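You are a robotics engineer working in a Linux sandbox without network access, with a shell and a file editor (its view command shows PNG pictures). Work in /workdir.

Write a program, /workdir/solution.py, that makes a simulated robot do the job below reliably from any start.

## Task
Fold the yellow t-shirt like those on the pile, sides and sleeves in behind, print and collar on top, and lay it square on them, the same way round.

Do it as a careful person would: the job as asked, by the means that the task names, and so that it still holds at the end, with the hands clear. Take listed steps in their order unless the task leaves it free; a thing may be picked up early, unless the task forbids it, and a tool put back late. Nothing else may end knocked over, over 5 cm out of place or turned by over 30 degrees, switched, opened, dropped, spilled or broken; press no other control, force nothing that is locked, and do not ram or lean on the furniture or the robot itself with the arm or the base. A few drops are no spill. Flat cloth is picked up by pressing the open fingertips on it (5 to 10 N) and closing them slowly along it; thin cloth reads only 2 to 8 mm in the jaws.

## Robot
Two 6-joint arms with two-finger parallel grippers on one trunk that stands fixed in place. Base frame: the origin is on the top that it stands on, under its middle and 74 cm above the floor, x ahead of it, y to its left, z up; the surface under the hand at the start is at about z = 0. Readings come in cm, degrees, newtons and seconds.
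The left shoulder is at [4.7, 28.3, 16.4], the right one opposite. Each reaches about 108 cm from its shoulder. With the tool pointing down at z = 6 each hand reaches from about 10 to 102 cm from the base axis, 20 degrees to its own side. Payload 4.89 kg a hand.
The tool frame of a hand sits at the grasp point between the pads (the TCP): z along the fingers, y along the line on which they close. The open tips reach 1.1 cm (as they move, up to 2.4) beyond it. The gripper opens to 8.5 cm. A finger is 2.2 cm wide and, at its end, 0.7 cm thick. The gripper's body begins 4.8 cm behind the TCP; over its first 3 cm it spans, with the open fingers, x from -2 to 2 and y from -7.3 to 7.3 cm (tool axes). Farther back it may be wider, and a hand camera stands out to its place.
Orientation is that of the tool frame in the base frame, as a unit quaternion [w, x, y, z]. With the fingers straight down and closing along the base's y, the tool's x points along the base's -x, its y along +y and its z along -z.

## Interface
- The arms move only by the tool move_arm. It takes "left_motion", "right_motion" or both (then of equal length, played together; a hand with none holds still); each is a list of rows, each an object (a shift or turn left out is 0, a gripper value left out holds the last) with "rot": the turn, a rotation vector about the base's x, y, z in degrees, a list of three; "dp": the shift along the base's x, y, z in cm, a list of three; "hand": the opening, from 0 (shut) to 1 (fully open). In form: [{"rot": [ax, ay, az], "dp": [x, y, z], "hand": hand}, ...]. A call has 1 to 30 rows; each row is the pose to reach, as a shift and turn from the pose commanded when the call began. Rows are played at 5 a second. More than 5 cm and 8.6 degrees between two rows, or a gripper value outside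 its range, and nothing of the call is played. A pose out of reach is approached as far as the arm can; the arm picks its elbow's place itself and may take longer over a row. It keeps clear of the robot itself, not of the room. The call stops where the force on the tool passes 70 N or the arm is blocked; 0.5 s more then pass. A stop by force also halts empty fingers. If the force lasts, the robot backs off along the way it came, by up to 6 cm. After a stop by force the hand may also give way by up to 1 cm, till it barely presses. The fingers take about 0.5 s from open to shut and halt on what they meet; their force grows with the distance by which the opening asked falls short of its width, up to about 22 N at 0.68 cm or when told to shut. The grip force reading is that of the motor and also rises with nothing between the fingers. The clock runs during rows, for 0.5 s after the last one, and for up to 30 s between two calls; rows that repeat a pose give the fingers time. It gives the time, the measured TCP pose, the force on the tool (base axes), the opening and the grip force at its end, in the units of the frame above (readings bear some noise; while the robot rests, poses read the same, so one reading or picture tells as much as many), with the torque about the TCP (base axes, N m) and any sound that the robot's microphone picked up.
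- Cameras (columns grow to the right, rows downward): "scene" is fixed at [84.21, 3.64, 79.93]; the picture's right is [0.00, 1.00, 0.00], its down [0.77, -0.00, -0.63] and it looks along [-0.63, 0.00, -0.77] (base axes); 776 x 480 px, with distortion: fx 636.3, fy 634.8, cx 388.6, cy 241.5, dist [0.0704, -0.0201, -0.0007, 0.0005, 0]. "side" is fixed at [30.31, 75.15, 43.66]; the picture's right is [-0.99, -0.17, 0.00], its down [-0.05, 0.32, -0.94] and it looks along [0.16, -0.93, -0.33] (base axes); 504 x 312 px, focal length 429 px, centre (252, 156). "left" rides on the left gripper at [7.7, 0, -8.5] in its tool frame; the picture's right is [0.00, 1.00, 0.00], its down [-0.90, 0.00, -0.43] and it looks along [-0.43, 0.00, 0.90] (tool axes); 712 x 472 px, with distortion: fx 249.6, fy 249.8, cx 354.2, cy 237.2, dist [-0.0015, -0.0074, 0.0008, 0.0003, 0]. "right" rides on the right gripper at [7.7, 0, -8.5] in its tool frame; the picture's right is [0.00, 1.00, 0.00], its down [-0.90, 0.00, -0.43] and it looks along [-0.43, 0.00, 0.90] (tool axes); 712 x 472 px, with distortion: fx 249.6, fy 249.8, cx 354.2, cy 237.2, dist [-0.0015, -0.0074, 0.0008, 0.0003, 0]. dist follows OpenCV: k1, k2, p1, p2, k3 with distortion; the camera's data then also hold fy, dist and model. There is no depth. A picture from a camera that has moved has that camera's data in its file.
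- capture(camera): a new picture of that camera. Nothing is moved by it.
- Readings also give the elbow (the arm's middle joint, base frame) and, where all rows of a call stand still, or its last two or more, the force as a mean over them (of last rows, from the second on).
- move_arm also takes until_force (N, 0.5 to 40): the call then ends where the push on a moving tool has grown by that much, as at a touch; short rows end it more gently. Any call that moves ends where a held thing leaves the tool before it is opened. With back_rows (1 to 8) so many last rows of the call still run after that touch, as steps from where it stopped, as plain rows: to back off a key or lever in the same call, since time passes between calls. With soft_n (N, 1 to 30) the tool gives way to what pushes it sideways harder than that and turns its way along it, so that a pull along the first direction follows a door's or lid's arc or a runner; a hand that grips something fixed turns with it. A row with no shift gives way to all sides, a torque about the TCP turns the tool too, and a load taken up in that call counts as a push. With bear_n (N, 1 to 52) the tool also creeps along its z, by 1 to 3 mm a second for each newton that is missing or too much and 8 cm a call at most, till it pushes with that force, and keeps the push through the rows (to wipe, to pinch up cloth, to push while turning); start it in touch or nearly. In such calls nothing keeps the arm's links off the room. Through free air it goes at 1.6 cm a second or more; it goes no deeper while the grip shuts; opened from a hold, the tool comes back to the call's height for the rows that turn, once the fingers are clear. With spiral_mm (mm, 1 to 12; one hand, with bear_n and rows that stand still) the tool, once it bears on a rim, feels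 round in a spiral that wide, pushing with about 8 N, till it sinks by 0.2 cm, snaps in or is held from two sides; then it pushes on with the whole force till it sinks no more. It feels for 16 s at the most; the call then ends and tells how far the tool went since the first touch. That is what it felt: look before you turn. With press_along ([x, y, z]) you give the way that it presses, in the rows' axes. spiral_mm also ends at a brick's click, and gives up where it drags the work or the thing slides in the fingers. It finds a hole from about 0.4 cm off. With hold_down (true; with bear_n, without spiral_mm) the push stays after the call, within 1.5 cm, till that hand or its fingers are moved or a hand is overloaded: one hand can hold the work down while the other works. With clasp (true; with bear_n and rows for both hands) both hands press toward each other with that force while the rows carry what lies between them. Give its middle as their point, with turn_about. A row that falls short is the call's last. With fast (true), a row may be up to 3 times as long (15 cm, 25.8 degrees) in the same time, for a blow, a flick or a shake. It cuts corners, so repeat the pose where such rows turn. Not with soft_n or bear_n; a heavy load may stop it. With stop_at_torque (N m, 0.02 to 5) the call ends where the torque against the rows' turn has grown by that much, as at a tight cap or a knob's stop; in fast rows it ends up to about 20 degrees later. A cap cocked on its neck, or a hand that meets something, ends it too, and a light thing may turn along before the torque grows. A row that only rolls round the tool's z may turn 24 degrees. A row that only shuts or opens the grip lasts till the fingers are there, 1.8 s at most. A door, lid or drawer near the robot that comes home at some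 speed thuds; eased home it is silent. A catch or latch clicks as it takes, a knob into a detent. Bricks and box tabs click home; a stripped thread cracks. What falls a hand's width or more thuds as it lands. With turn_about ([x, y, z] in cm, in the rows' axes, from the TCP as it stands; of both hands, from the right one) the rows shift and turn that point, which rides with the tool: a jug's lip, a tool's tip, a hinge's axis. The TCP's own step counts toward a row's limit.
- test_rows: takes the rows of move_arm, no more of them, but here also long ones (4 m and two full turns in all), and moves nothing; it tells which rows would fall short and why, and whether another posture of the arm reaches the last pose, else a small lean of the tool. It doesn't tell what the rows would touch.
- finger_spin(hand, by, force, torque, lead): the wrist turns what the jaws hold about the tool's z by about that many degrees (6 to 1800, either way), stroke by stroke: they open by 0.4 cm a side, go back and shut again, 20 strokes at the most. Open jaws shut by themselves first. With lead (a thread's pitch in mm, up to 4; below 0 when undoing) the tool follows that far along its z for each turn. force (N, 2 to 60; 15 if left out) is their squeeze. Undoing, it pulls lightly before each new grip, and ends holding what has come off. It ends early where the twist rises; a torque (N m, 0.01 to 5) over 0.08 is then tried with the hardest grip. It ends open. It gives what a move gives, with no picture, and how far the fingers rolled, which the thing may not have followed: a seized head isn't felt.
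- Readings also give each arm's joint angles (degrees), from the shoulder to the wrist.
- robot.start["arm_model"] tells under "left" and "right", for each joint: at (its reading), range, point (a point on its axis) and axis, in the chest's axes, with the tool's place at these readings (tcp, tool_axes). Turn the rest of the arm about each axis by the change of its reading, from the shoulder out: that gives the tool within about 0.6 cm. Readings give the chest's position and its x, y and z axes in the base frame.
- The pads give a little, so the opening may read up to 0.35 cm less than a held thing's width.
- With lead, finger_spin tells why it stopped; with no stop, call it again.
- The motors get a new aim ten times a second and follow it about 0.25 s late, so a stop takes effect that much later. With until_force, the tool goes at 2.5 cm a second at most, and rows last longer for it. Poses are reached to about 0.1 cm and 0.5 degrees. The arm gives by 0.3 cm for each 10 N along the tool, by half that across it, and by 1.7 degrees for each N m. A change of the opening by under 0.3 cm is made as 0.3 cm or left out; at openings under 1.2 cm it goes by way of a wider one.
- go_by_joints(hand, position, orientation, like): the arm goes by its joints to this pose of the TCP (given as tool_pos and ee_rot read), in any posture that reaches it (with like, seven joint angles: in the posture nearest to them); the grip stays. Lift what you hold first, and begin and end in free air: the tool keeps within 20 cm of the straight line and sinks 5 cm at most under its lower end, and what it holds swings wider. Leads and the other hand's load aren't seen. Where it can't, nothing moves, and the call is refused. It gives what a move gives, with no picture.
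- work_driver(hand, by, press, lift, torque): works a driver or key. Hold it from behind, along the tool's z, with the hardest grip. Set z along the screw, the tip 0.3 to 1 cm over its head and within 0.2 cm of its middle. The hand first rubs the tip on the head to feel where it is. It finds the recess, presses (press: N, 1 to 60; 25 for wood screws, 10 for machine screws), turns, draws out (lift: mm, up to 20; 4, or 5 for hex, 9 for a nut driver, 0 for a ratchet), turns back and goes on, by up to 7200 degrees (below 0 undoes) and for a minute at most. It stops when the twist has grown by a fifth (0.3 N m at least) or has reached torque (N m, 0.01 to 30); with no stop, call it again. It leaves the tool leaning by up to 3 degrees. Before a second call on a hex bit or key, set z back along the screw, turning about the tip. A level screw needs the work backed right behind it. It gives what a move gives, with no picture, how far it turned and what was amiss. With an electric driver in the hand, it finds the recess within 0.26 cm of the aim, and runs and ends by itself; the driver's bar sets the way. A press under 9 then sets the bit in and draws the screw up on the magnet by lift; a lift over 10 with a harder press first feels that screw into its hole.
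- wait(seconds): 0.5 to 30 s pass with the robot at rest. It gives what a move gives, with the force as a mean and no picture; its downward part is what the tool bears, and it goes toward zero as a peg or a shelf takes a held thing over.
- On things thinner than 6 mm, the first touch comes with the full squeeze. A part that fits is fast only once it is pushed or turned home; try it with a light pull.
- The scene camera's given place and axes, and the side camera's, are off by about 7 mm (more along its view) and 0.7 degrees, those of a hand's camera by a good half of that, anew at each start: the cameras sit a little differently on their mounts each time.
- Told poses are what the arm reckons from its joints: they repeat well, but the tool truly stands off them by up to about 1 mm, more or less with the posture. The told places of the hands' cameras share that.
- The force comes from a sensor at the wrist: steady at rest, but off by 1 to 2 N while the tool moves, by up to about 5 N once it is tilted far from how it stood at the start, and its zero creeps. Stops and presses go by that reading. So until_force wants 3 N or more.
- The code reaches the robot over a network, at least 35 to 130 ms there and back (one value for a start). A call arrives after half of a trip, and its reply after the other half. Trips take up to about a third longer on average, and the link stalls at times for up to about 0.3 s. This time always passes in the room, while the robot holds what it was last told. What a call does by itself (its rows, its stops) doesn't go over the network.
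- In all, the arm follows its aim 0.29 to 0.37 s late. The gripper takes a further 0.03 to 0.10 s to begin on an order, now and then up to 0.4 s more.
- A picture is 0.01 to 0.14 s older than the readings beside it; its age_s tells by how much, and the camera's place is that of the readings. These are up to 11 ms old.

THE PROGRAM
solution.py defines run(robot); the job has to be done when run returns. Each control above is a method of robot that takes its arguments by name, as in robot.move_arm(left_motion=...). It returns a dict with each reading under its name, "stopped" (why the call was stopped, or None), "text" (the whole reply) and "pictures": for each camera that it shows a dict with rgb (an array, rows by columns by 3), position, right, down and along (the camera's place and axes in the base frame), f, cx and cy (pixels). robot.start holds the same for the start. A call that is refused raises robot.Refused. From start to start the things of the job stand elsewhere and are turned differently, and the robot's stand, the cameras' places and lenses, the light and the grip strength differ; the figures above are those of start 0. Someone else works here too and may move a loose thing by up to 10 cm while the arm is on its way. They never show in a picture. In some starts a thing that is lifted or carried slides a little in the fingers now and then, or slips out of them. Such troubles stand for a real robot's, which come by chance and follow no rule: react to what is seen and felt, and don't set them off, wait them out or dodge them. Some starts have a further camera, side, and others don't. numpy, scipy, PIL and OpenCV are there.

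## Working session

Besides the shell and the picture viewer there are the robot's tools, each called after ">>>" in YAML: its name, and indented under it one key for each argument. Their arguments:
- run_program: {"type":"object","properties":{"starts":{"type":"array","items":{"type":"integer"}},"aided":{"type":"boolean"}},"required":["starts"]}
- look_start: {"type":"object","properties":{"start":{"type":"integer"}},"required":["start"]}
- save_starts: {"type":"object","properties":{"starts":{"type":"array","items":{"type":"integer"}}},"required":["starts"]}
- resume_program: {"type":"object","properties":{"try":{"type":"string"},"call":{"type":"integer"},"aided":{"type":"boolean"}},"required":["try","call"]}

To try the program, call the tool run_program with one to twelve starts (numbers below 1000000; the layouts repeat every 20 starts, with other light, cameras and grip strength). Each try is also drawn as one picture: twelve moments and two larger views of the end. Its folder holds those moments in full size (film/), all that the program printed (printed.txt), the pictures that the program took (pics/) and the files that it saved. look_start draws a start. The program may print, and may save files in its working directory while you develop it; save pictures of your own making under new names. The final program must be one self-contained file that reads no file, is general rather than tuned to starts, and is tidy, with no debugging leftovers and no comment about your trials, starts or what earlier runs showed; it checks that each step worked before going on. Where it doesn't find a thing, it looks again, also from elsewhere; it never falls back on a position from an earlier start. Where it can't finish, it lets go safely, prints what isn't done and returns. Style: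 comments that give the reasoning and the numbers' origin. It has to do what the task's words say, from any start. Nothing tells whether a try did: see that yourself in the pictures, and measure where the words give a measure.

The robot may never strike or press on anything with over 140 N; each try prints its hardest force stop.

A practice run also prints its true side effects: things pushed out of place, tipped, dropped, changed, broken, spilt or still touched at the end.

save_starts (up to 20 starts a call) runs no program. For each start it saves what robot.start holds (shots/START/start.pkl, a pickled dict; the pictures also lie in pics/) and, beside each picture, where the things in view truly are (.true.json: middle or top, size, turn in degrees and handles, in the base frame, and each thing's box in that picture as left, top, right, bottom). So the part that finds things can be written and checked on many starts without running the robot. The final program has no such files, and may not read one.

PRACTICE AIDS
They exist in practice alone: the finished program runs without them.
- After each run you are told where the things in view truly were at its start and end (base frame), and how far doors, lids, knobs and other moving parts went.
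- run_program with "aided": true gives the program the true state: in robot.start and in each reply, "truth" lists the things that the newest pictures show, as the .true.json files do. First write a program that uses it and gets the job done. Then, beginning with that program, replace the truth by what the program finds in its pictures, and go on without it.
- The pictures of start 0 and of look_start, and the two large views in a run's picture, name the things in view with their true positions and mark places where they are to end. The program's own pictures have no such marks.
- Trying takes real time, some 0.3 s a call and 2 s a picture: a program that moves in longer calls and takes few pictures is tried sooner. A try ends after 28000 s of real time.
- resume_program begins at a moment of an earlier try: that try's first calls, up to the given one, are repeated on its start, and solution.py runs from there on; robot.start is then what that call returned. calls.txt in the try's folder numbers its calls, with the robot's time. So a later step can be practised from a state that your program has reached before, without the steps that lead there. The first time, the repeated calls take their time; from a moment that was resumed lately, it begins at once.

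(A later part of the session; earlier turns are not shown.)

```bash
cd /workdir; ls; ls dev; wc -l dev/core.py dev/see.py dev/job.py dev/dv.py dev/fake.py; cat dev/mk.sh; cat dev/core.py
```

```text
__pycache__
dev
pics
runs
shots
solution.py
start0
c2.py
col.py
core.py
devlib.py
dv.py
e1.py
e10.py
e2.py
e3.py
e4.py
e5.py
e6.py
e7.py
e8.py
e9.py
f1.py
f2.py
f3.py
fake.py
fin.py
fk.sh
g1.py
g2.py
g3.py
job.py
lay.py
lib0.py
mk.sh
model.py
mont.py
r1.py
see.py
seq.py
t1.py
t10.py
t11.py
t12.py
t13.py
t14.py
t2.py
t3.py
t4.py
t5.py
t6.py
t7.py
t8.py
t9.py
top.py
vis.py
  328 dev/core.py
  192 dev/see.py
  446 dev/job.py
   36 dev/dv.py
   46 dev/fake.py
 1048 total
cd /workdir; cat dev/core.py dev/see.py dev/job.py dev/dv.py $@ > solution.py; python3 -c "import ast;ast.parse(open('solution.py').read())"
import itertools

import cv2
import numpy as np
from scipy import ndimage
from scipy.optimize import minimize
from scipy.spatial.transform import Rotation

HANDS = ('left', 'right')
SIDE = {'left': 1, 'right': -1}
OTHER = {'left': 'right', 'right': 'left'}


class Trouble(Exception):
    """A step that can't be done or didn't work."""


class Slip(Trouble):
    """The cloth has left the fingers."""


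# ---------------------------------------------------------------- plane geometry

def sind(angle):
    return np.sin(np.radians(angle))


def cosd(angle):
    return np.cos(np.radians(angle))


def unit(angle):
    return np.array([cosd(angle), sind(angle)])


def heading(d):
    return np.degrees(np.arctan2(d[1], d[0]))


def wrap(angle):
    return (angle + 180) % 360 - 180


class Frame:
    """Axes on the table: u toward a shirt's collar, v to the left of that."""

    def __init__(self, origin, yaw):
        self.origin, self.yaw = np.array(origin[:2], float), float(yaw)
        self.u, self.v = unit(yaw), unit(yaw + 90)

    def __call__(self, u, v):
        return self.origin + np.multiply.outer(u, self.u) + np.multiply.outer(v, self.v)

    def local(self, xy):
        d = np.asarray(xy)[..., :2] - self.origin
        return np.stack([d @ self.u, d @ self.v], -1)

    def moved(self, u=0., v=0., turn=0.):
        return Frame(self(u, v), self.yaw + turn)

    def toward(self, other, share):
        return Frame(self.origin + share * (other.origin - self.origin), self.yaw + share * wrap(other.yaw - self.yaw))


# ---------------------------------------------------------------- hand poses
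# A pose is seven numbers: the place of the shut fingertips (x, y, z), the yaw (the
# jaws close across it and the camera sits behind it), the lean (where the fingers
# point away from straight down, x and y in degrees) and the opening in cm.

TIP = 2.4        # the shut fingertips reach this far beyond the TCP
JAWS = 8.52      # the full opening
YAW, OPEN = 3, 6
DOWN = Rotation.from_quat([0, 1, 0, 0])


def pose(xy, z, yaw, lean=(0., 0.), opening=0.):
    return np.array([xy[0], xy[1], z, yaw, lean[0], lean[1], opening], float)


def altered(p, shift=(0., 0.), rise=0., **values):
    q = p + np.r_[shift, rise, 0, 0, 0, 0]
    for name, value in values.items():
        q[{'z': 2, 'yaw': YAW, 'lean': slice(4, 6), 'opening': OPEN}[name]] = value
    return q


def turn_of(p):
    zero = np.zeros_like(p[..., 0])
    lean = Rotation.from_rotvec(np.stack([p[..., 5], -p[..., 4], zero], -1), degrees=True)
    return lean * Rotation.from_rotvec(np.stack([zero, zero, p[..., YAW]], -1), degrees=True) * DOWN


def tcp_of(p):
    return p[..., :3] - turn_of(p).apply([0, 0, TIP])


def rows_through(ways, step):
    """Cuts the hands' waypoints into rows of equal count, within the limits of a row."""
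    rows = {hand: [] for hand in ways}
    for k in range(1, len(next(iter(ways.values())))):
        legs = {hand: (way[k - 1], way[k]) for hand, way in ways.items()}
        count = max(max(np.linalg.norm(b[:3] - a[:3]) / step,
                        np.hypot(b[YAW] - a[YAW], np.linalg.norm(b[4:6] - a[4:6])) / 7.5,
                        abs(b[OPEN] - a[OPEN]) / 3, 1) for a, b in legs.values())
        for hand, (a, b) in legs.items():
            rows[hand].extend(np.linspace(a, b, int(np.ceil(count - 1e-6)) + 1)[1:])
    return {hand: np.array(r) for hand, r in rows.items()}


# ---------------------------------------------------------------- room for the arms

class Arm:
    """One arm, elbow up, as a chain of balls. Its lengths come from the arm model."""

    # The hand in its tool frame (x, y, z, radius): body, wrist, camera and the box opposite.
    HAND = np.array([[0, 0, -8.5, 3.8], [0, 0, -12, 4.2], [0, 0, -16, 4.4], [0, 0, -20, 4.2],
                     [0, 0, -24, 4.3], [0, 0, -26.5, 4.3], [7.7, 0, -8.8, 2.3], [5, 0, -11, 1.3],
                     [-3.3, 0, -9.5, 2.0], [-3.3, 0, -12, 2.0]])
    # One finger: y when shut, y gained per cm of opening, z, radius.
    FINGER = np.array([[0.1, 0.5, 1.2, 1.2], [0.8, 0.5, -1.3, 1.3], [2.7, 0.3, -4.6, 2.1],
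                       [4.0, 0.14, -7.0, 2.1]])

    def __init__(self, model, chest):
        point = np.array(model['point']) + chest
        self.base = point[0]
        radial = point[6] - point[5]
        across = unit(heading(radial) + 90)
        self.shoulder_out = (point[1] - point[0])[:2] @ across
        self.wrist_out = (point[5] - point[0])[:2] @ across
        self.upper = np.hypot((point[3] - point[1])[:2] @ unit(heading(radial)), point[3][2] - point[1][2])
        self.fore = np.linalg.norm(point[4] - point[3])
        self.link = np.linalg.norm(radial[:2])
        self.tool = point[5][2] - (model['tcp'][2] + chest[2])
        self.spin_limit = model['range'][6][1]

    def posture(self, poses):
        """Balls of the hand and of the links, spare reach in cm, and the last joint's angle."""
        axes = turn_of(poses).as_matrix()
        tcp = poses[:, :3] - TIP * axes[:, :, 2]
        wrist = tcp - self.tool * axes[:, :, 2]
        away = (wrist - self.base)[:, :2]
        far = np.linalg.norm(away, axis=1)
        swing = np.arctan2(away[:, 1], away[:, 0]) - np.arcsin(np.clip(self.wrist_out / far, -1, 1))
        radial = np.c_[np.cos(swing), np.sin(swing), 0 * swing]
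        across = np.c_[-np.sin(swing), np.cos(swing), 0 * swing]
        link = np.cross(axes[:, :, 2], across)
        link /= np.linalg.norm(link, axis=1)[:, None]
        knee = wrist - self.link * link
        end = knee - self.wrist_out * across
        out, up = np.sum((end - self.base) * radial, 1), end[:, 2] - self.base[2]
        span = np.hypot(out, up)
        rise = np.arctan2(up, out) + np.arccos(np.clip(
            (self.upper ** 2 + span ** 2 - self.fore ** 2) / (2 * self.upper * span), -1, 1))
        elbow = self.base + self.upper * (np.cos(rise)[:, None] * radial + np.outer(np.sin(rise), [0, 0, 1]))
        spare = np.minimum.reduce([self.upper + self.fore - 1 - span, span - 14, far - abs(self.wrist_out) - 2])
        spin = np.degrees(np.arctan2(-np.sum(link * axes[:, :, 1], 1), -np.sum(link * axes[:, :, 0], 1)))

        def chain(a, b, count, radius):
            t = np.linspace(0, 1, count)[None, :, None]
            return np.dstack([a[:, None] + t * (b - a)[:, None], np.full((len(a), count), radius)])

        local = np.tile(self.HAND, (len(poses), 1, 1))
        for sign in (1, -1):
            finger = np.tile(self.FINGER, (len(poses), 1, 1))
            finger[:, :, 1] = sign * (finger[:, :, 0] + finger[:, :, 1] * poses[:, OPEN, None])
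            finger[:, :, 0] = 0
            local = np.hstack([local, finger])
        hand = np.dstack([tcp[:, None] + local[:, :, :3] @ axes.transpose(0, 2, 1), local[:, :, 3]])
        foot, side = self.base + 0 * tcp, self.shoulder_out * across
        root = np.hstack([chain(foot * [1, 1, 0.1], foot, 4, 7.0), chain(foot, foot + 1.1 * side, 4, 6.2),
                          chain(foot + side, elbow + side, 9, 5.4)])
        links = np.hstack([chain(elbow + 1.1 * side, elbow, 4, 6.0), chain(elbow, end, 10, 4.2),
                           chain(end - 0.1 * (knee - end), knee, 4, 4.2), chain(knee - 2 * link, wrist, 4, 4.3)])
        return hand, links, root, spare, spin


def gap(a, b):
    """The least distance between two sets of balls, row by row."""
    d = np.linalg.norm(a[:, :, None, :3] - b[:, None, :, :3], axis=-1)
    return (d - a[:, :, None, 3] - b[:, None, :, 3]).min((1, 2))


# The camera mast between the arms, measured in the side pictures: its foot, the plate
# on that, and the pole, which leans back.
MAST = np.array([[0, 0, 1.5, 5.3], [0, 0, 5, 4.2]] + [[x, 0, 9.5, 3.2] for x in (-8.5, -5, -1.5, 2, 5.2)]
                + [[-0.24 * (z - 10), 0, z, 2.2] for z in range(13, 85, 3)])
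HOVER = 12.      # fingertips this high clear the pile with a shirt on it


class Arms:
    """Moves the two hands, and only where there is room."""

    def __init__(self, robot):
        self.robot, self.reading = robot, robot.start
        chest = np.array(robot.start['chest position'])
        self.arm = {hand: Arm(robot.start['arm_model'][hand], chest) for hand in HANDS}
        self.wall = None     # its outward direction and its distance
        self.pile = None
        self.asked = {hand: robot.start[hand + '_grip_width'] for hand in HANDS}
        self.dice = np.random.default_rng(0)

    def now(self, hand):
        w, x, y, z = self.reading[hand + '_ee_rot']
        turn = Rotation.from_quat([x, y, z, w])
        along = turn.apply([0, 0, 1])
        lean = np.degrees(np.arccos(min(1, -along[2]))) * unit(heading(along))
        upright = turn_of(pose((0, 0), 0, 0, lean)).inv() * turn
        tip = np.array(self.reading[hand + '_tool_pos']) + TIP * along
        return pose(tip, tip[2], -heading(upright.apply([1, 0, 0])), lean, self.asked[hand])

    def width(self, hand):
        return self.reading[hand + '_grip_width']

    def margins(self, rows):
        """The room left along these rows, in cm, by kind. A hand left out isn't counted."""
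        found, balls = {}, {}
        for hand, poses in rows.items():
            tool, links, root, spare, spin = self.arm[hand].posture(poses)
            moving = np.hstack([tool, links])
            balls[hand] = np.hstack([moving, root])
            found[hand + ' reach'] = spare.min()
            spin = np.degrees(np.unwrap(np.radians(spin)))
            found[hand + ' wrist'] = (self.arm[hand].spin_limit - 3 - abs(spin).max()) / 4
            found[hand + ' own arm'] = gap(tool, root).min() - 1
            found[hand + ' table'] = (links[:, :, 2] - links[:, :, 3]).min() - 1
            found[hand + ' mast'] = gap(balls[hand], MAST[None]).min() - 1
            if self.wall:
                found[hand + ' wall'] = (self.wall[1] - moving[..., :2] @ self.wall[0] - moving[..., 3]).min() - 1
            if self.pile:
                beside = moving[poses[:, 2] < self.pile.top]      # fingertips above it may touch it
                found[hand + ' pile'] = np.min(self.pile.distance(beside[..., :3]) - beside[..., 3], initial=99)
        if len(balls) == 2:
            found['other arm'] = gap(balls['left'], balls['right']).min() - 1
        return found

    def room(self, rows):
        return min(self.margins({hand: np.atleast_2d(poses) for hand, poses in rows.items()}).values())

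    def move(self, ways, step=4., **options):
        """Takes the hands through their waypoints, and checks that they got there."""
        starts = {hand: self.now(hand) for hand in ways}
        ways = {hand: np.atleast_2d(way).copy() for hand, way in ways.items()}
        for hand, way in ways.items():
            starts[hand][YAW] = way[0, YAW] - self.yaw_change(hand, starts[hand], way[0])
        rows = rows_through({hand: np.vstack([starts[hand], way]) for hand, way in ways.items()}, step)
        count = len(next(iter(rows.values())))
        for part in np.array_split(np.arange(count), int(np.ceil(count / 30))):
            motions = {}
            for hand, poses in rows.items():
                here = self.now(hand)
                shifts = tcp_of(poses[part]) - tcp_of(here)
                turns = (turn_of(poses[part]) * turn_of(here).inv()).as_rotvec(degrees=True)
                motions[hand + '_motion'] = [
                    {'dp': shift.tolist(), 'rot': turn.tolist(), 'hand': float(np.clip(p[OPEN] / JAWS, 0, 1))}
                    for shift, turn, p in zip(shifts, turns, poses[part])]
                self.asked[hand] = poses[part[-1], OPEN]
            self.reading = self.robot.move_arm(**motions, **options)
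            self.note(options)
            stopped = self.reading['stopped']
            if stopped:
                raise (Slip if 'held thing' in stopped else Trouble)('the move was stopped: ' + stopped)
            for hand, poses in rows.items():
                if np.linalg.norm(self.now(hand)[:2] - poses[part[-1], :2]) > 1.5:
                    raise Trouble(f'the {hand} hand fell short')

    def note(self, options):
        pass

    def yaw_change(self, hand, a, b):
        """The turn from one yaw to another, the way round that the last joint allows."""
        short = wrap(b[YAW] - a[YAW])
        way = np.linspace(a, altered(b, yaw=a[YAW] + short), 12)
        spin = np.degrees(np.unwrap(np.radians(self.arm[hand].posture(way)[4])))
        return short - 360 * np.sign(short) * (abs(spin[-1]) > 180)

    def route(self, starts, goals, vias):
        """Waypoints for both hands, with the yaw running on without jumps."""
        ways = {}
        for hand in HANDS:
            way = [starts[hand]]
            for p in [via[hand] for via in vias] + [goals[hand]]:
                way.append(altered(p, yaw=way[-1][YAW] + self.yaw_change(hand, way[-1], p)))
            ways[hand] = np.array(way)
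        return ways

    def plan_travel(self, starts, goals):
        """A free way to the goals: straight if there is room, else by random places between."""
        need = min(1.5, *(self.room({h: ends[h][None] for h in HANDS}) - 0.3 for ends in (starts, goals)))
        best, found = None, 0
        for trial in range(400):
            vias = []
            for k in range(0 if trial == 0 else 1 + (trial > 120)):
                via = {}
                for hand in HANDS:
                    a, b = starts[hand], goals[hand]
                    p = a + self.dice.choice([0, 0.5, 1]) * (altered(b, yaw=a[YAW] + self.yaw_change(hand, a, b)) - a)
                    if self.dice.random() < 0.8:
                        p = altered(p, self.dice.normal([0, 10 * SIDE[hand]], 10), self.dice.uniform(0, 15))
                        p[4:6] *= self.dice.random()
                    via[hand] = p
                vias.append(via)
            ways = self.route(starts, goals, vias)
            rows = rows_through(ways, 4.)
            if (best is None or len(rows['left']) < best[0]) and self.room(rows) >= need:
                best, found = (len(rows['left']), ways), found + 1
                if trial == 0:
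                    break
            if best is not None and trial > 60:
                break
        if best is None:
            raise Trouble('no free way for the arms')
        return best[1]

    def travel(self, goals):
        """Goes through free air. A hand without a goal stays, or steps aside if it has to."""
        lifted = {hand: altered(self.now(hand), z=max(self.now(hand)[2], HOVER)) for hand in HANDS}
        ends = {hand: altered(goals[hand], z=max(goals[hand][2], HOVER)) if hand in goals else lifted[hand]
                for hand in HANDS}
        ways = self.plan_travel(lifted, ends)
        self.move({hand: np.vstack([ways[hand], altered(ways[hand][-1], z=goals.get(hand, ends[hand])[2])])
                   for hand in HANDS}, step=4.5)

    def rest(self):
        """The arm follows its aim late, and a picture is older than the readings beside it."""
        self.reading = self.robot.wait(seconds=0.5)

    def picture(self, camera):
        return self.robot.capture(camera=camera)['pictures'][camera]
```

```bash
cd /workdir; cat dev/see.py
```

```text
# ---------------------------------------------------------------- seeing

def pixels(picture, points):
    """Column and row of points in a picture; far outside it for those it can't show."""
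    d = points - np.array(picture['position'])
    depth = np.maximum(d @ np.array(picture['along']), 1e-6)
    x, y = d @ np.array(picture['right']) / depth, d @ np.array(picture['down']) / depth
    r2 = x * x + y * y
    seen = r2 < 3.2      # beyond the picture's corners the lens formula folds back
    r2 = np.where(seen, r2, 0)
    k1, k2, p1, p2, k3 = picture.get('dist', [0] * 5)
    grow = 1 + k1 * r2 + k2 * r2 ** 2 + k3 * r2 ** 3
    column = picture['f'] * (x * grow + 2 * p1 * x * y + p2 * (r2 + 2 * x * x)) + picture['cx']
    row = picture.get('fy', picture['f']) * (y * grow + p1 * (r2 + 2 * y * y) + 2 * p2 * x * y) + picture['cy']
    return np.where(seen, column, -99).astype('f4'), np.where(seen, row, -99).astype('f4')


class TopView:
    """A picture laid onto a level plane, as a grid of yellow cloth and of teal table.

    Colours are taken as shares of the brightness, so that shadows don't count. What is
    neither (an arm, the print, anything outside the picture) counts for nothing.
    """

    def __init__(self, picture, centre, reach, z, cell=0.2):
        self.cell, self.z, self.eye = cell, z, np.array(picture['position'])
        steps = np.arange(-reach, reach, cell)
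        self.xy = np.dstack(np.meshgrid(centre[0] + steps, centre[1] + steps, indexing='ij'))
        places = pixels(picture, np.dstack([self.xy, np.full(self.xy.shape[:2], z)]))
        rgb = cv2.remap(cv2.GaussianBlur(picture['rgb'], (0, 0), 0.8), *places, cv2.INTER_LINEAR).astype('f4')
        self.lit = rgb.sum(2) > 110
        r, g, b = (rgb / (rgb.sum(2, keepdims=True) + 1)).transpose(2, 0, 1)
        # In glare the yellow burns out to white, while the table still lacks red.
        burnt = rgb[..., :2].min(2) > 240
        self.cloth = self.lit & (r - b > 0.09) & (g - b > 0.11) & (abs(g - r + 0.07) < 0.12) | burnt
        # g + b - 2r is 0.18 or more on the table and 0.11 at most on the grey-green wall.
        least = np.interp(rgb[..., 1], [190, 245], [0.145, 0.05])
        self.table = self.lit & ~burnt & (g + b - 2 * r > least) & (b - r > least / 5) & (b - g < 0.06)
        # b - g is -0.14 or less on plain yellow, and near or over 0 on the flowers.
        self.printed = self.lit & ~burnt & (b - g > -0.08)
        self.vote = self.cloth.astype('f4') - self.table

    def sample(self, grid, xy):
        return ndimage.map_coordinates(grid, ((xy - self.xy[0, 0]) / self.cell).T, order=1)

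    def erase(self, corners, z, margin):
        """Leaves out the cloth of another thing, given by its corners at its own height."""
        seen = self.eye[:2] + (corners - self.eye[:2]) * (self.eye[2] - self.z) / (self.eye[2] - z)
        shape = np.zeros(self.cloth.shape, 'u1')
        cv2.fillPoly(shape, [np.int32((seen - self.xy[0, 0])[:, ::-1] / self.cell + 0.5)], 1)
        self.cloth &= ndimage.distance_transform_edt(shape == 0) * self.cell > margin

    def patches(self):
        """The patches of cloth of a hand's size or more, with their prints filled in."""
        solid = ndimage.binary_fill_holes(ndimage.binary_closing(self.cloth, iterations=2))
        labels, count = ndimage.label(ndimage.binary_opening(solid, iterations=2))
        areas = np.bincount(labels.ravel()) * self.cell ** 2
        return [labels == k for k in range(1, count + 1) if areas[k] > 60]

    def on_table(self, patch):
        """The share of a patch's rim that is seen to border on the table."""
        return np.mean(self.table[ndimage.binary_dilation(patch, iterations=5)
                                  & ~ndimage.binary_dilation(patch, iterations=3)])


# The left half of the flat shirt's outline (u from the hem, v from the middle): hem,
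# armpit, the sleeve's two corners, shoulder, collar. Measured in the hand pictures.
HALF_SHIRT = np.array([[0, 15.05], [23.4, 15.1], [21.6, 18.8], [30.3, 24.0], [36.2, 12.7], [39.5, 5.0], [38.5, 2.0]])
MIDDLE = 20.     # u of the flat shirt's middle, where its frame lies
SHIRT = np.vstack([HALF_SHIRT * [1, -1], HALF_SHIRT[::-1]]) - [MIDDLE, 0]
FOLD = 8.7       # v of the side folds: the shirts on the pile are 18 wide, and a fold bulges


def outline(folded=()):
    """Points 1 cm apart round the shirt, and their outward directions; folded sides are cut off."""
    points = np.vstack([np.linspace(a, b, int(np.linalg.norm(b - a)), endpoint=False)
                        for a, b in zip(SHIRT, np.roll(SHIRT, -1, 0))])
    along = np.roll(points, -1, 0) - np.roll(points, 1, 0)
    outward = along[:, ::-1] * [1, -1] / np.linalg.norm(along, axis=1)[:, None]
    keep = np.all(np.outer(points[:, 1], folded) < FOLD - 2, axis=1)
    return points[keep], outward[keep]


def contrast(view, votes, frame, rim, width):
    """At each point of an outline: 1 with cloth inside and table outside, 0 where it isn't seen."""
    points, outward = rim
    inside, outside = (view.sample(votes, frame(*(points + s * width * outward).T)) for s in (-1, 1))
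    return (inside - outside) / 2


def fit_outline(views, frame, rim, blurs=(2.5, 1., 0.3)):
    """Shifts and turns an outline till it lies on the cloth's edge, from coarse to fine."""
    def placed(x):
        return frame.moved(x[0], x[1], 3 * x[2])

    for blur in blurs:
        votes = [cv2.GaussianBlur(view.vote, (0, 0), blur / view.cell) for view in views]
        best = minimize(lambda x: -sum(contrast(view, v, placed(x), rim, blur).sum() for view, v in zip(views, votes)),
                        np.zeros(3), method='Nelder-Mead',
                        options={'initial_simplex': blur * np.eye(4, 3, -1), 'xatol': 0.02, 'fatol': 0.02})
        frame = placed(best.x)
    return frame


def agreement(views, frame, rim, slack=1.3):
    """The shares of an outline that the views confirm, and that they deny."""
    points, outward = rim
    confirmed = np.any([contrast(view, view.vote, frame, rim, slack) > 0.9 for view in views], axis=0)
    denied = np.any([(view.sample(view.vote, frame(*(points - slack * outward).T)) < -0.9)
                     | (view.sample(view.vote, frame(*(points + slack * outward).T)) > 0.9) for view in views], axis=0)
    return confirmed.mean(), (denied & ~confirmed).mean()


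def search_shirt(views):
    """The place and turn at which the flat shirt's shape covers most cloth and least table."""
    votes = np.clip(sum(view.vote for view in views), -1, 1)
    cell = views[0].cell
    half = int(32 / cell)
    best = (-np.inf, None)
    for yaw in range(-180, 180, 6):
        shape = np.zeros((2 * half + 1, 2 * half + 1), 'f4')
        cv2.fillPoly(shape, [np.int32(Frame((0, 0), yaw)(*SHIRT.T)[:, ::-1] / cell + half + 0.5)], 1)
        score = cv2.filter2D(votes, -1, shape, borderType=cv2.BORDER_CONSTANT)
        at = np.unravel_index(score.argmax(), score.shape)
        if score[at] > best[0]:
            best = (score[at], Frame(views[0].xy[at], yaw))
    return best[1]


def find_wall(views):
    """The wall stands at the table's far edge: the line ahead with table before it and none behind."""
    table = np.any([ndimage.binary_opening(view.table, iterations=2) for view in views], axis=0)
    labels, _ = ndimage.label(table | np.any([view.cloth for view in views], axis=0))
    table &= labels == np.bincount(labels[table]).argmax()
    other = np.any([view.lit & ~view.table & ~view.cloth for view in views], axis=0) & ~table
    rim = views[0].xy[table & ndimage.binary_dilation(other, iterations=2)]
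    best = (0, None)
    for angle in range(-60, 61):
        distance = np.percentile(views[0].xy[table] @ unit(angle), 99.8)
        support = np.sum(abs(rim @ unit(angle) - distance + 0.5) < 1.5) / distance ** 2
        if distance > 30 and support > best[0]:
            best = (support, (unit(angle), distance))
    return best[1]


class Box:
    """The rectangle of a folded shirt or a strip. Its frame lies in its middle."""

    def __init__(self, view, patch, yaw):
        # Four times the direction of an edge is the same for all four sides.
        soft = cv2.GaussianBlur(patch.astype('f4'), (0, 0), 0.8 / view.cell)
        slope = np.gradient(soft, axis=0) + 1j * np.gradient(soft, axis=1)
        turn = np.degrees(np.angle(np.sum(slope ** 4 * np.exp(-4j * np.radians(yaw))))) / 4
        frame = Frame(view.xy[patch].mean(0), yaw + turn)
        points = frame.local(view.xy[patch])
        low, high = np.zeros(2), np.zeros(2)
        for axis in (0, 1):
            # Each side lies at the median of the ends of the middle slices.
            cuts = np.linspace(*np.percentile(points[:, 1 - axis], [12, 88]), 12)
            slices = [points[abs(points[:, 1 - axis] - cut) < 0.4, axis] for cut in cuts]
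            low[axis], high[axis] = np.median([(s.min(), s.max()) for s in slices if len(s)], axis=0)
        self.frame = frame.moved(*(low + high) / 2)
        self.length, self.width = high - low
        beyond = np.maximum(low - points, points - high).max(1)
        self.stray = np.sort(beyond)[-int(0.5 / view.cell ** 2)]      # the outermost half cm2 is noise
        self.fill = np.sum(beyond <= 0) * view.cell ** 2 / (self.length * self.width)
        self.framed, self.top = view.on_table(patch), view.z
        self.eye = view.eye
        self.print = view.xy[ndimage.binary_opening(view.printed & ndimage.binary_erosion(patch, iterations=5), iterations=2)]
        self.print_area = len(self.print) * view.cell ** 2

    def face_collar(self):
        """Turns the frame to the collar: the row of flowers runs across, below the middle."""
        def fit(turn):
            u, v = self.frame.moved(turn=turn).local(self.print).T
            return v.std() - u.std() - u.mean()

        turn = max((0, 90, 180, -90), key=fit)
        self.frame = Frame(self.frame.origin, wrap(self.frame.yaw + turn))
        if turn % 180:
            self.length, self.width = self.width, self.length

    def corners(self):
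        return self.frame(np.array([1, 1, -1, -1]) * self.length / 2, np.array([1, -1, -1, 1]) * self.width / 2)

    def distance(self, points):
        """How far points in space are from the box."""
        beyond = np.concatenate([abs(self.frame.local(points)) - [self.length / 2, self.width / 2],
                                 points[..., 2:] - self.top], -1)
        return np.linalg.norm(np.maximum(beyond, 0), axis=-1)
```

```bash
cd /workdir; cat dev/job.py
```

```text
# ---------------------------------------------------------------- plans for the hands
# A plan is a pinch for each hand and the legs of the way that follows it.

def bite(edge, inward, yaw, inset, tilt=0.):
    """The open and the shut pose of a pinch at an edge.

    The inner finger stays where it lands, and the outer one scoops the edge up to it from
    0.8 cm outside. Open tips fall short of shut ones, by 1.3 cm at the full opening.
    """
    opening = min(8.4, (inset + 0.8) / cosd(tilt))
    short = 1.3 * (opening / JAWS) ** 3
    wide = pose(edge + inward * (opening / 2 * cosd(tilt) - 0.8 + short * sind(tilt)),
                (opening / 2 + 0.7) * sind(tilt) - short * cosd(tilt), yaw, inward * tilt, opening)
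    shut = pose(edge + inward * ((opening - 0.25) * cosd(tilt) - 0.8), 0.95 * sind(tilt), yaw, inward * tilt)
    return wide, shut


def side_plan(shirt, side):
    """One hand takes the sleeve's end and the other the hem's corner over the fold line."""
    near, far = HANDS if side > 0 else HANDS[::-1]
    slant = 31       # of the sleeve
    bites = {near: bite(shirt(27.8 - MIDDLE, side * 22.5), -unit(shirt.yaw + side * (90 + slant)),
                        shirt.yaw + side * slant, 2.9),
             far: bite(shirt(2.5 - MIDDLE, side * 15.05), -side * shirt.v, shirt.yaw, 2.7)}
    way = {}
    for hand, loop, arch in ((near, 1.8, 0.5), (far, 1.0, 0.9)):
        u, v = shirt.local(bites[hand][1]) * [1, side]
        radius = v - FOLD - loop / 2
        way[hand] = []
        for t in np.linspace(0, 1, 15)[1:]:
            yaw = shirt.yaw + (hand == near) * side * slant * (1 - 2 * t)
            lean = t * (40 * side * unit(yaw + 90) - (hand == near) * APART * shirt.u)
            way[hand].append(pose(shirt(u, side * (v - radius * (1 - cosd(180 * t)))),
                                  0.2 + arch * (radius + 1) * sind(180 * t) + 1.3 * t, yaw, lean))
    return bites, [way]


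APART = 15
HU = 32.5


def half_plan(hem, tilt=30):
    """Both hands take the hem up to the shoulders."""
    bites = {hand: bite(hem(0, SIDE[hand] * 6.5), hem.u, hem.yaw - SIDE[hand] * 90, 3.) for hand in HANDS}
    way = {}
    for hand, (_, shut) in bites.items():
        u, v = hem.local(shut)
        radius = (HU - u) / 2
        way[hand] = [pose(hem(u + radius * (1 - cosd(180 * t)), v), 0.2 + 0.8 * radius * sind(180 * t) + 2 * t,
                          shut[YAW], -tilt * t * hem.u) for t in np.linspace(0, 1, 23)[1:]]
    return bites, [way]


FLIP = dict(ev=7., eins=5.8, etilt=25, over=2., ltilt=40, lz=1.2, ahead=0.)


def flip_plan(bundle, length):
    """Lifts the bundle by its open end till it hangs, and lays it down the other way."""
    V = FLIP
    goal = bundle.moved(turn=180).moved(V['ahead'] - length / 2)
    bites = {hand: bite(bundle(length / 2 + 0.6, -SIDE[hand] * V['ev']), goal.u, goal.yaw - SIDE[hand] * 90, V['eins'], V['etilt'])
             for hand in HANDS}
    hang = length + 0.6 - 0.75 * V['eins']
    lift, across, lay = {}, {}, {}
    for hand, (_, shut) in bites.items():
        lift[hand] = [pose(shut[:2] + 0.6 * hang * (1 - cosd(a)) * goal.u, shut[2] + (hang + 3 - shut[2]) * sind(a),
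                           shut[YAW], shut[4:6] * (1 - a / 90)) for a in np.linspace(0, 90, 11)[1:]]
        lay[hand] = [pose(goal((hang + V['over']) * sind(a) - V['over'], SIDE[hand] * V['ev']), V['lz'] + (hang - 0.5 - V['lz']) * cosd(a),
                          shut[YAW], -V['ltilt'] * a / 90 * goal.u) for a in np.linspace(0, 90, 17)]
        across[hand] = [altered(lay[hand][0], z=hang + 3)]
    return bites, [lift, across, lay]


CARRY = dict(um=1.2, cins=4., ctilt=35, lean=40, ch=7., spread=0., spread2=0.9, lz=1.2)


def holding(frame, z, width, grip):
    """Both hands at the sides of a bundle. A grip gives each one's lean inward, lean backward and twist."""
    return {hand: pose(frame(CARRY['um'], SIDE[hand] * (width / 2 - CARRY['cins'] + 0.2)), z, frame.yaw + twist,
                       -SIDE[hand] * inward * frame.v - back * frame.u) for hand, (inward, back, twist) in grip.items()}


def carry_plan(bundle, width, pile, grip):
    """Both hands take the bundle by its sides, and carry it level onto the pile."""
    V = CARRY
    bites = {hand: bite(bundle(V['um'], SIDE[hand] * width / 2), -SIDE[hand] * bundle.v, bundle.yaw + grip[hand][2], V['cins'], V['ctilt'])
             for hand in HANDS}
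    stops = [holding(bundle.toward(pile.frame, t), pile.top + V['ch'], width + 2 * V['spread'],
                     {hand: (V['lean'] + t * (inward - V['lean']), t * back, twist) for hand, (inward, back, twist) in grip.items()})
             for t in np.linspace(0, 1, 9)]
    stops.append(holding(bundle.toward(pile.frame, 1), pile.top + V['lz'], width + 2 * V['spread2'], grip))
    return bites, [{hand: [stop[hand] for stop in leg] for hand in HANDS} for leg in (stops[:1], stops[1:-1], stops[-1:])]


def withdrawal(p, opening, back):
    """Opens a leaning hand about its lower finger, and swings that out from under the cloth."""
    across = unit(p[YAW] + 90)
    tilt, out = abs(p[4:6] @ across), -np.sign(p[4:6] @ across) * across
    opened = altered(p, rise=0.45 * opening * sind(tilt), opening=opening)
    shift = out * back * sind(tilt + 20)
    clear = altered(opened, shift, back * cosd(tilt + 20), lean=p[4:6] + 2.2 * shift)      # the wrist stays put
    above = altered(clear, out, z=max(HOVER, clear[2] + 5), lean=clear[4:6] + 2.2 * out)
    return [p + (opened - p) / 3, p + (opened - p) * 2 / 3, opened, opened, (opened + clear) / 2, clear, above]


def drag_ways(shirt, goal):
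    """Two open hands press on opposite corners of the body, which keeps all of it flat."""
    frames = [shirt.toward(goal, share) for share in np.linspace(0, 1, 9)]
    return {hand: np.array([pose(f(*spot), 0, f.yaw - 45, opening=JAWS) for f in frames])
            for hand, spot in (('left', (9, 10)), ('right', (-11, -9)))}


# ---------------------------------------------------------------- the job

EMPTY = 0.1      # jaws that read less hold nothing
ENOUGH = 2.     # cm of room beyond which more is no better
DOWNWARD = [0, 0, -1]


class Job:
    def __init__(self, robot):
        self.robot, self.arms = robot, Arms(robot)
        self.camera_error = np.zeros(3)      # of the right camera's place, in its own axes

    # ---- room

    def plan_room(self, plan):
        bites, legs = plan
        ways = {hand: np.vstack([bites[hand]] + [leg[hand] for leg in legs]) for hand in bites}
        return self.arms.room({hand: np.vstack([way[:1], way[:0:-3], withdrawal(way[-1], 3, 4.5)[-2:]])
                               for hand, way in ways.items()})

    def floor_room(self, xy):
        """The least distance from these places on the table to what stands on it."""
        feet = [(MAST[0, :2], MAST[0, 3])] + [(arm.base[:2], 7.5) for arm in self.arms.arm.values()]
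        return min([np.linalg.norm(xy - centre, axis=1).min() - radius for centre, radius in feet]
                   + [self.arms.wall[1] - (xy @ self.arms.wall[0]).max(),
                      self.arms.pile.distance(np.c_[xy, 0 * xy[:, 0]]).min()])

    @staticmethod
    def roomiest(options, room, what):
        """The first of the options with enough room, or else the one with the most."""
        best = (-1., None)
        for option in options:
            left = room(option, best[0])
            if left > best[0]:
                best = (left, option)
            if left >= ENOUGH:
                break
        if best[1] is None:
            raise Trouble('no room to ' + what)
        print('   room to', what, round(best[0], 1))
        return best[1]

    def with_left_aside(self, poses):
        """The most room that the right hand can have for these poses, and the left's place for it."""
        places = [pose(xy, 22, 0, opening=3) for xy in ((28, 36), (22, 50), (40, 42))]
        return max(((min(ENOUGH, self.arms.room({'right': poses, 'left': np.tile(p, (len(poses), 1))})), p) for p in places),
                   key=lambda found: found[0])

    # ---- looking

    def picture(self):
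        self.arms.rest()
        picture = dict(self.arms.picture('right'))
        axes = np.array([picture[name] for name in ('right', 'down', 'along')])
        picture['position'] = picture['position'] - self.camera_error @ axes
        return picture

    def look_down(self, centre, yaw, height=36.):
        """A picture from over a place, or from as near to that as there is room."""
        def view_pose(turn, back):
            way = unit(yaw + turn)
            lean = np.degrees(np.arctan2(back, height)) - 8
            return pose(centre + (7.7 * cosd(lean) + 10.9 * sind(lean) - back) * way,
                        height - 10.9 * cosd(lean) + 7.7 * sind(lean), yaw + turn, lean * way, JAWS)

        poses = [view_pose(turn, back) for back in (0, 10, 20, 30) for turn in (0, 30, -30, 60, -60, 90, -90, 135, -135, 180)]
        p = self.roomiest(poses, lambda p, _: self.with_left_aside(p[None])[0] + 1, 'look')
        self.arms.travel({'right': p, 'left': self.with_left_aside(p[None])[1]})
        return self.picture()

    def look_outs(self):
        """The pictures at hand first, and then pictures from over the table, place by place."""
        yield [self.arms.picture(camera) for camera in ('scene', 'left', 'right')]
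        for centre in ((32, -36), (35, 0), (30, 30), (-5, -15), (5, -60)):
            try:
                yield [self.look_down(np.array(centre), 0, 46.), self.arms.picture('scene')]
            except Trouble:
                continue

    def find_shirt(self):
        for pictures in self.look_outs():
            views = [TopView(picture, (30, 0), 80, 0.3, 0.8) for picture in pictures]
            shirt = fit_outline(views, search_shirt(views), outline(), (2.5, 1.))
            confirmed, denied = agreement(views, shirt, outline(), 2.)
            print('   rough', shirt.origin, shirt.yaw, confirmed, denied)
            if confirmed > 0.35 and denied < 0.15:
                return shirt
        raise Trouble('no flat shirt in sight')

    def see_shirt(self, shirt, folded=(), turn=0):
        """Where the shirt lies that is expected here, with these sides folded."""
        rim = outline(folded)
        for again in (0, 40):
            view = TopView(self.look_down(shirt.origin, shirt.yaw + turn + again, 46.), shirt.origin, 42, 0.3, 0.25)
            shirt = fit_outline([view], shirt, rim, (5., 2.5, 1., 0.3))
            confirmed, denied = agreement([view], shirt, rim)
            self.tell('shirt', shirt, confirmed, denied)
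            if confirmed > 0.6 and denied < 0.15:
                return shirt, view
        raise Trouble("the shirt doesn't lie flat")

    def calibrate(self, shirt):
        """Seen from opposite sides, a thing seems off by the camera's error, opposite ways."""
        first, _ = self.see_shirt(shirt, turn=-90)
        axes = np.array([self.picture()[name] for name in ('right', 'down', 'along')])
        second, _ = self.see_shirt(first, turn=90)
        error = (first.origin - second.origin) / 2
        print('   camera error', error)
        if np.linalg.norm(error) < 1.5:
            self.camera_error = axes @ np.r_[error, 0]
        return first.toward(second, 0.5)

    def see_box(self, frame, top, others=(), height=36.):
        """The folded cloth that lies nearest to where it is expected."""
        for again in (0, 40, -40):
            view = TopView(self.look_down(frame.origin, wrap(2 * frame.yaw) / 2 + again, height), frame.origin, 32, top)
            for corners, z in others:
                view.erase(corners, z, 1.)
            patches = view.patches()
            if patches:
                box = Box(view, min(patches, key=lambda p: np.linalg.norm(view.xy[p].mean(0) - frame.origin)), frame.yaw)
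                self.tell('box', box.frame, box.length, box.width, box.stray, box.fill, box.framed, box.print_area)
                if box.framed > 0.7 and np.linalg.norm(box.frame.origin - frame.origin) < 5:
                    return box
                frame = box.frame
        raise Trouble("the folded cloth isn't in plain sight")

    def see_pile(self, frame, top, others):
        pile = self.see_box(frame, top, others)
        if pile.print_area < 4 or not 14 < min(pile.length, pile.width) < max(pile.length, pile.width) < 26:
            raise Trouble("what lies there isn't a pile of folded shirts")
        pile.face_collar()
        return pile

    def find_pile(self, shirt):
        others = [(shirt(*SHIRT.T), 0.3)]
        for pictures in self.look_outs():
            places = []
            for picture in pictures:
                view = TopView(picture, (20, -10), 70, 4., 0.5)
                view.erase(*others[0], 3.)
                places += [(patch.sum(), view.xy[patch].mean(0)) for patch in view.patches() if view.on_table(patch) > 0.3]
            print('   places', places)
            for _, place in sorted(places, key=lambda found: -found[0])[:2]:
                try:
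                    return self.see_pile(Frame(place, 0), 4.1, others)
                except Trouble as trouble:
                    print(trouble)
        raise Trouble('no pile in sight')

    def see_bundle(self, frame, top=1.5, height=36.):
        return self.see_box(frame, top, [(self.arms.pile.corners(), self.arms.pile.top)], height)

    def tell(self, *values):
        pass

    # ---- touching

    def go(self, ways, **options):
        """A move with nothing to keep hold of: cloth that parts from the fingers is no reason to end it."""
        for _ in range(4):
            try:
                return self.arms.move(ways, **options)
            except Slip:
                ways = self.rest_of(ways)
        raise Trouble('the hands are caught in the cloth')

    def nearest(self, ways):
        return int(np.argmin(sum(np.linalg.norm((np.atleast_2d(way) - self.arms.now(hand))[:, :3], axis=1)
                                 for hand, way in ways.items())))

    def rest_of(self, ways):
        return {hand: np.atleast_2d(way)[self.nearest(ways):] for hand, way in ways.items()}

    def slide(self, ways, z, force):
        """Open fingertips press on the cloth, and take it along over the smooth table."""
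        arms = self.arms
        arms.move({hand: altered(way[0], z=z) for hand, way in ways.items()}, step=1.5)
        arms.move({hand: [altered(way[0], z=z - 0.4)] * 6 for hand, way in ways.items()}, bear_n=force, press_along=DOWNWARD)
        for part in np.array_split(np.arange(1, len(ways['right'])), 2):
            self.go({hand: [altered(p, z=arms.now(hand)[2]) for p in way[part]] for hand, way in ways.items()},
                    step=2., bear_n=force, press_along=DOWNWARD)
        self.go({hand: altered(arms.now(hand), z=HOVER) for hand in ways})

    def pinch(self, bites):
        arms = self.arms
        arms.travel({hand: altered(wide, rise=5) for hand, (wide, _) in bites.items()})
        arms.move({hand: altered(wide, rise=0.7) for hand, (wide, _) in bites.items()}, step=2.5)
        arms.move({hand: [altered(wide, rise=0.2)] * 4 for hand, (wide, _) in bites.items()}, bear_n=7, press_along=DOWNWARD)
        shares = np.minimum(np.arange(1, 11) / 8, 1)[:, None]
        self.go({hand: altered(wide, z=arms.now(hand)[2]) + shares * (shut - wide) for hand, (wide, shut) in bites.items()},
                bear_n=7, press_along=DOWNWARD)

    def let_go(self, opening=3., back=4.5):
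        self.go({hand: withdrawal(self.arms.now(hand), opening, back) for hand in HANDS}, step=2.5)

    def holds(self, least):
        return min(self.arms.width(hand) for hand in HANDS) >= least

    def handle(self, plan, least=EMPTY, step=4., opening=2.8, back=4.):
        """Plays a plan. Tells whether both hands had the cloth from its start to its end."""
        bites, legs = plan
        self.pinch(bites)
        if not self.holds(least):
            print('   POOR PINCH')
            if not self.holds(EMPTY):
                self.let_go()
                return False
        kept = True
        for leg in legs:
            try:
                self.arms.move(leg, step=step)
            except Slip:
                print('   SLIP')
                kept = False
                self.go(self.rest_of(leg), step=step)
            self.peek()
        self.let_go(opening, back)
        return kept

    def peek(self):
        pass

    # ---- the steps

    def make_room(self, shirt):
        """Slides the flat shirt to the nearest place where the arms have room to fold it."""
        rim = outline()[0][::3]
        start_room = self.floor_room(shirt(*rim.T))

        def room(goal, least):
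            left = self.floor_room(goal(*rim.T)) - 1
            checks = [lambda side=side: self.plan_room(side_plan(goal, side)) for side in (1, -1)]
            checks.append(lambda: self.plan_room(half_plan(goal.moved(-MIDDLE))) + 1)
            if goal is not shirt:
                checks.append(lambda: self.arms.room(drag_ways(shirt, goal)) + 1.5)
                checks.append(lambda: ENOUGH + min(self.floor_room(shirt.toward(goal, t)(*rim.T)) for t in (0.25, 0.5, 0.75))
                              - min(start_room - 0.5, 1.5))
            for check in checks:
                if left > least:
                    left = min(left, check())
            return left + 1. * (goal is shirt)

        shifts = sorted(itertools.product(range(-24, 25, 3), range(-24, 25, 3), range(-48, 49, 8)),
                        key=lambda s: np.linalg.norm([s[0], s[1], s[2] / 3]))
        goals = [shirt] + [Frame(shirt.origin + s[:2], shirt.yaw + s[2]) for s in shifts[1:]]
        goal = self.roomiest(goals, room, 'fold')
        print('   goal', goal.origin, goal.yaw)
        if goal is not shirt:
            ways = drag_ways(shirt, goal)
            self.arms.travel({hand: altered(way[0], z=3) for hand, way in ways.items()})
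            self.slide(ways, -0.5, 6)
        return self.see_shirt(goal)[0]

    def fold_sides(self, shirt):
        self.handle(side_plan(shirt, 1))
        shirt, _ = self.see_shirt(shirt, [1])
        self.handle(side_plan(shirt, -1))
        return self.see_bundle(shirt, 0.7, 46.)

    def fold_in_half(self, strip):
        self.handle(half_plan(strip.frame.moved(-strip.length / 2)))
        return self.see_bundle(strip.frame.moved(strip.length / 4))

    def grips(self, pile):
        """The ways to hold a bundle that leave room to lay it on the pile, the most natural first."""
        each = sorted(itertools.product((40, 30, 20, 10), (0, 12, -12, 24, -24), (0, 180)),
                      key=lambda g: (40 - g[0]) ** 2 + g[1] ** 2 + g[2] / 10)
        for left, right in sorted(itertools.product(range(len(each)), repeat=2), key=sum):
            grip = {'left': each[left], 'right': each[right]}
            laid = holding(pile.frame, pile.top + CARRY['lz'], pile.width + 2, grip)
            room = self.arms.room({hand: [p, altered(p, rise=6), withdrawal(p, 3, 4.5)[-1]] for hand, p in laid.items()})
            if room > 0:
                yield grip, room

    def turn_round(self, bundle):
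        """Spins the bundle so that its open end faces the robot, at a place fit for the last steps."""
        pile, frame = self.arms.pile, bundle.frame
        ring = 15 * unit(np.arange(0, 360, 30)).T
        grip = self.roomiest(self.grips(pile), lambda found, _: found[1] + 0.5, 'lay the shirt on the pile')[0]
        print('   grip', grip)

        def spin(goal, way_round):
            turn = (way_round * (goal.yaw + 180 - frame.yaw)) % 360 * way_round
            yaw = heading(frame.origin - self.arms.arm['right'].base[:2]) - turn / 2
            return np.linspace(pose(frame.origin, 0, yaw, opening=JAWS), pose(goal.origin, 0, yaw + turn, opening=JAWS), 9)

        def room(goal, least):
            checks = [lambda: min(self.floor_room(frame.toward(goal, t).origin + ring) for t in (0.5, 1)) + 2,
                      lambda: self.plan_room(flip_plan(goal.moved(turn=180), bundle.length)),
                      lambda: self.plan_room(carry_plan(goal, bundle.width, pile, grip)) + 0.5,
                      lambda: max(self.with_left_aside(spin(goal, way_round))[0] for way_round in (1, -1))]
            left = np.inf
            for check in checks:
                if left > least:
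                    left = min(left, check())
            return left

        goals = sorted((Frame((x, y), yaw) for x in range(24, 58, 3) for y in range(-18, 31, 3) for yaw in range(-60, 41, 10)),
                       key=lambda g: np.hypot(np.linalg.norm(g.origin - frame.origin), wrap(g.yaw - pile.frame.yaw) / 4))
        goal = self.roomiest(goals, room, 'turn the shirt over')
        print('   goal', goal.origin, goal.yaw)
        way = self.roomiest(sorted((spin(goal, way_round) for way_round in (1, -1)), key=lambda w: abs(w[-1, YAW] - w[0, YAW])),
                            lambda w, _: self.with_left_aside(w)[0], 'spin the shirt')
        self.arms.travel({'right': altered(way[0], z=4.5), 'left': self.with_left_aside(way)[1]})
        self.slide({'right': way}, 0.2, 8)
        return self.see_bundle(goal.moved(turn=180))

    def turn_over(self, bundle):
        plan = flip_plan(bundle.frame, bundle.length)
        print('   flip room', self.plan_room(plan))
        self.handle(plan, 0.55, 3., 3., 4.5)
        return bundle.frame.moved(-FLIP['ahead'], turn=180)

    def lay_on_pile(self, frame):
        pile = self.arms.pile = self.see_pile(self.arms.pile.frame, self.arms.pile.top, [])
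        bundle = self.see_bundle(frame, 2.)
        plan = self.roomiest((carry_plan(bundle.frame, bundle.width, pile, grip) for grip, _ in self.grips(pile)),
                             lambda p, _: self.plan_room(p) + 1, 'carry the shirt')
        self.handle(plan, 0.55, 2.5)
        return self.see_box(pile.frame, pile.top + 2)

    def do(self):
        start = self.robot.start['pictures']
        self.arms.wall = find_wall([TopView(start[hand], (30, 0), 80, 0., 0.8) for hand in HANDS])
        print('   wall', self.arms.wall)
        shirt = self.find_shirt()
        self.arms.pile = self.find_pile(shirt)
        self.tell('pile', self.arms.pile.frame)
        shirt = self.make_room(self.calibrate(shirt))
        bundle = self.fold_in_half(self.fold_sides(shirt))
        self.lay_on_pile(self.turn_over(self.turn_round(bundle)))
```

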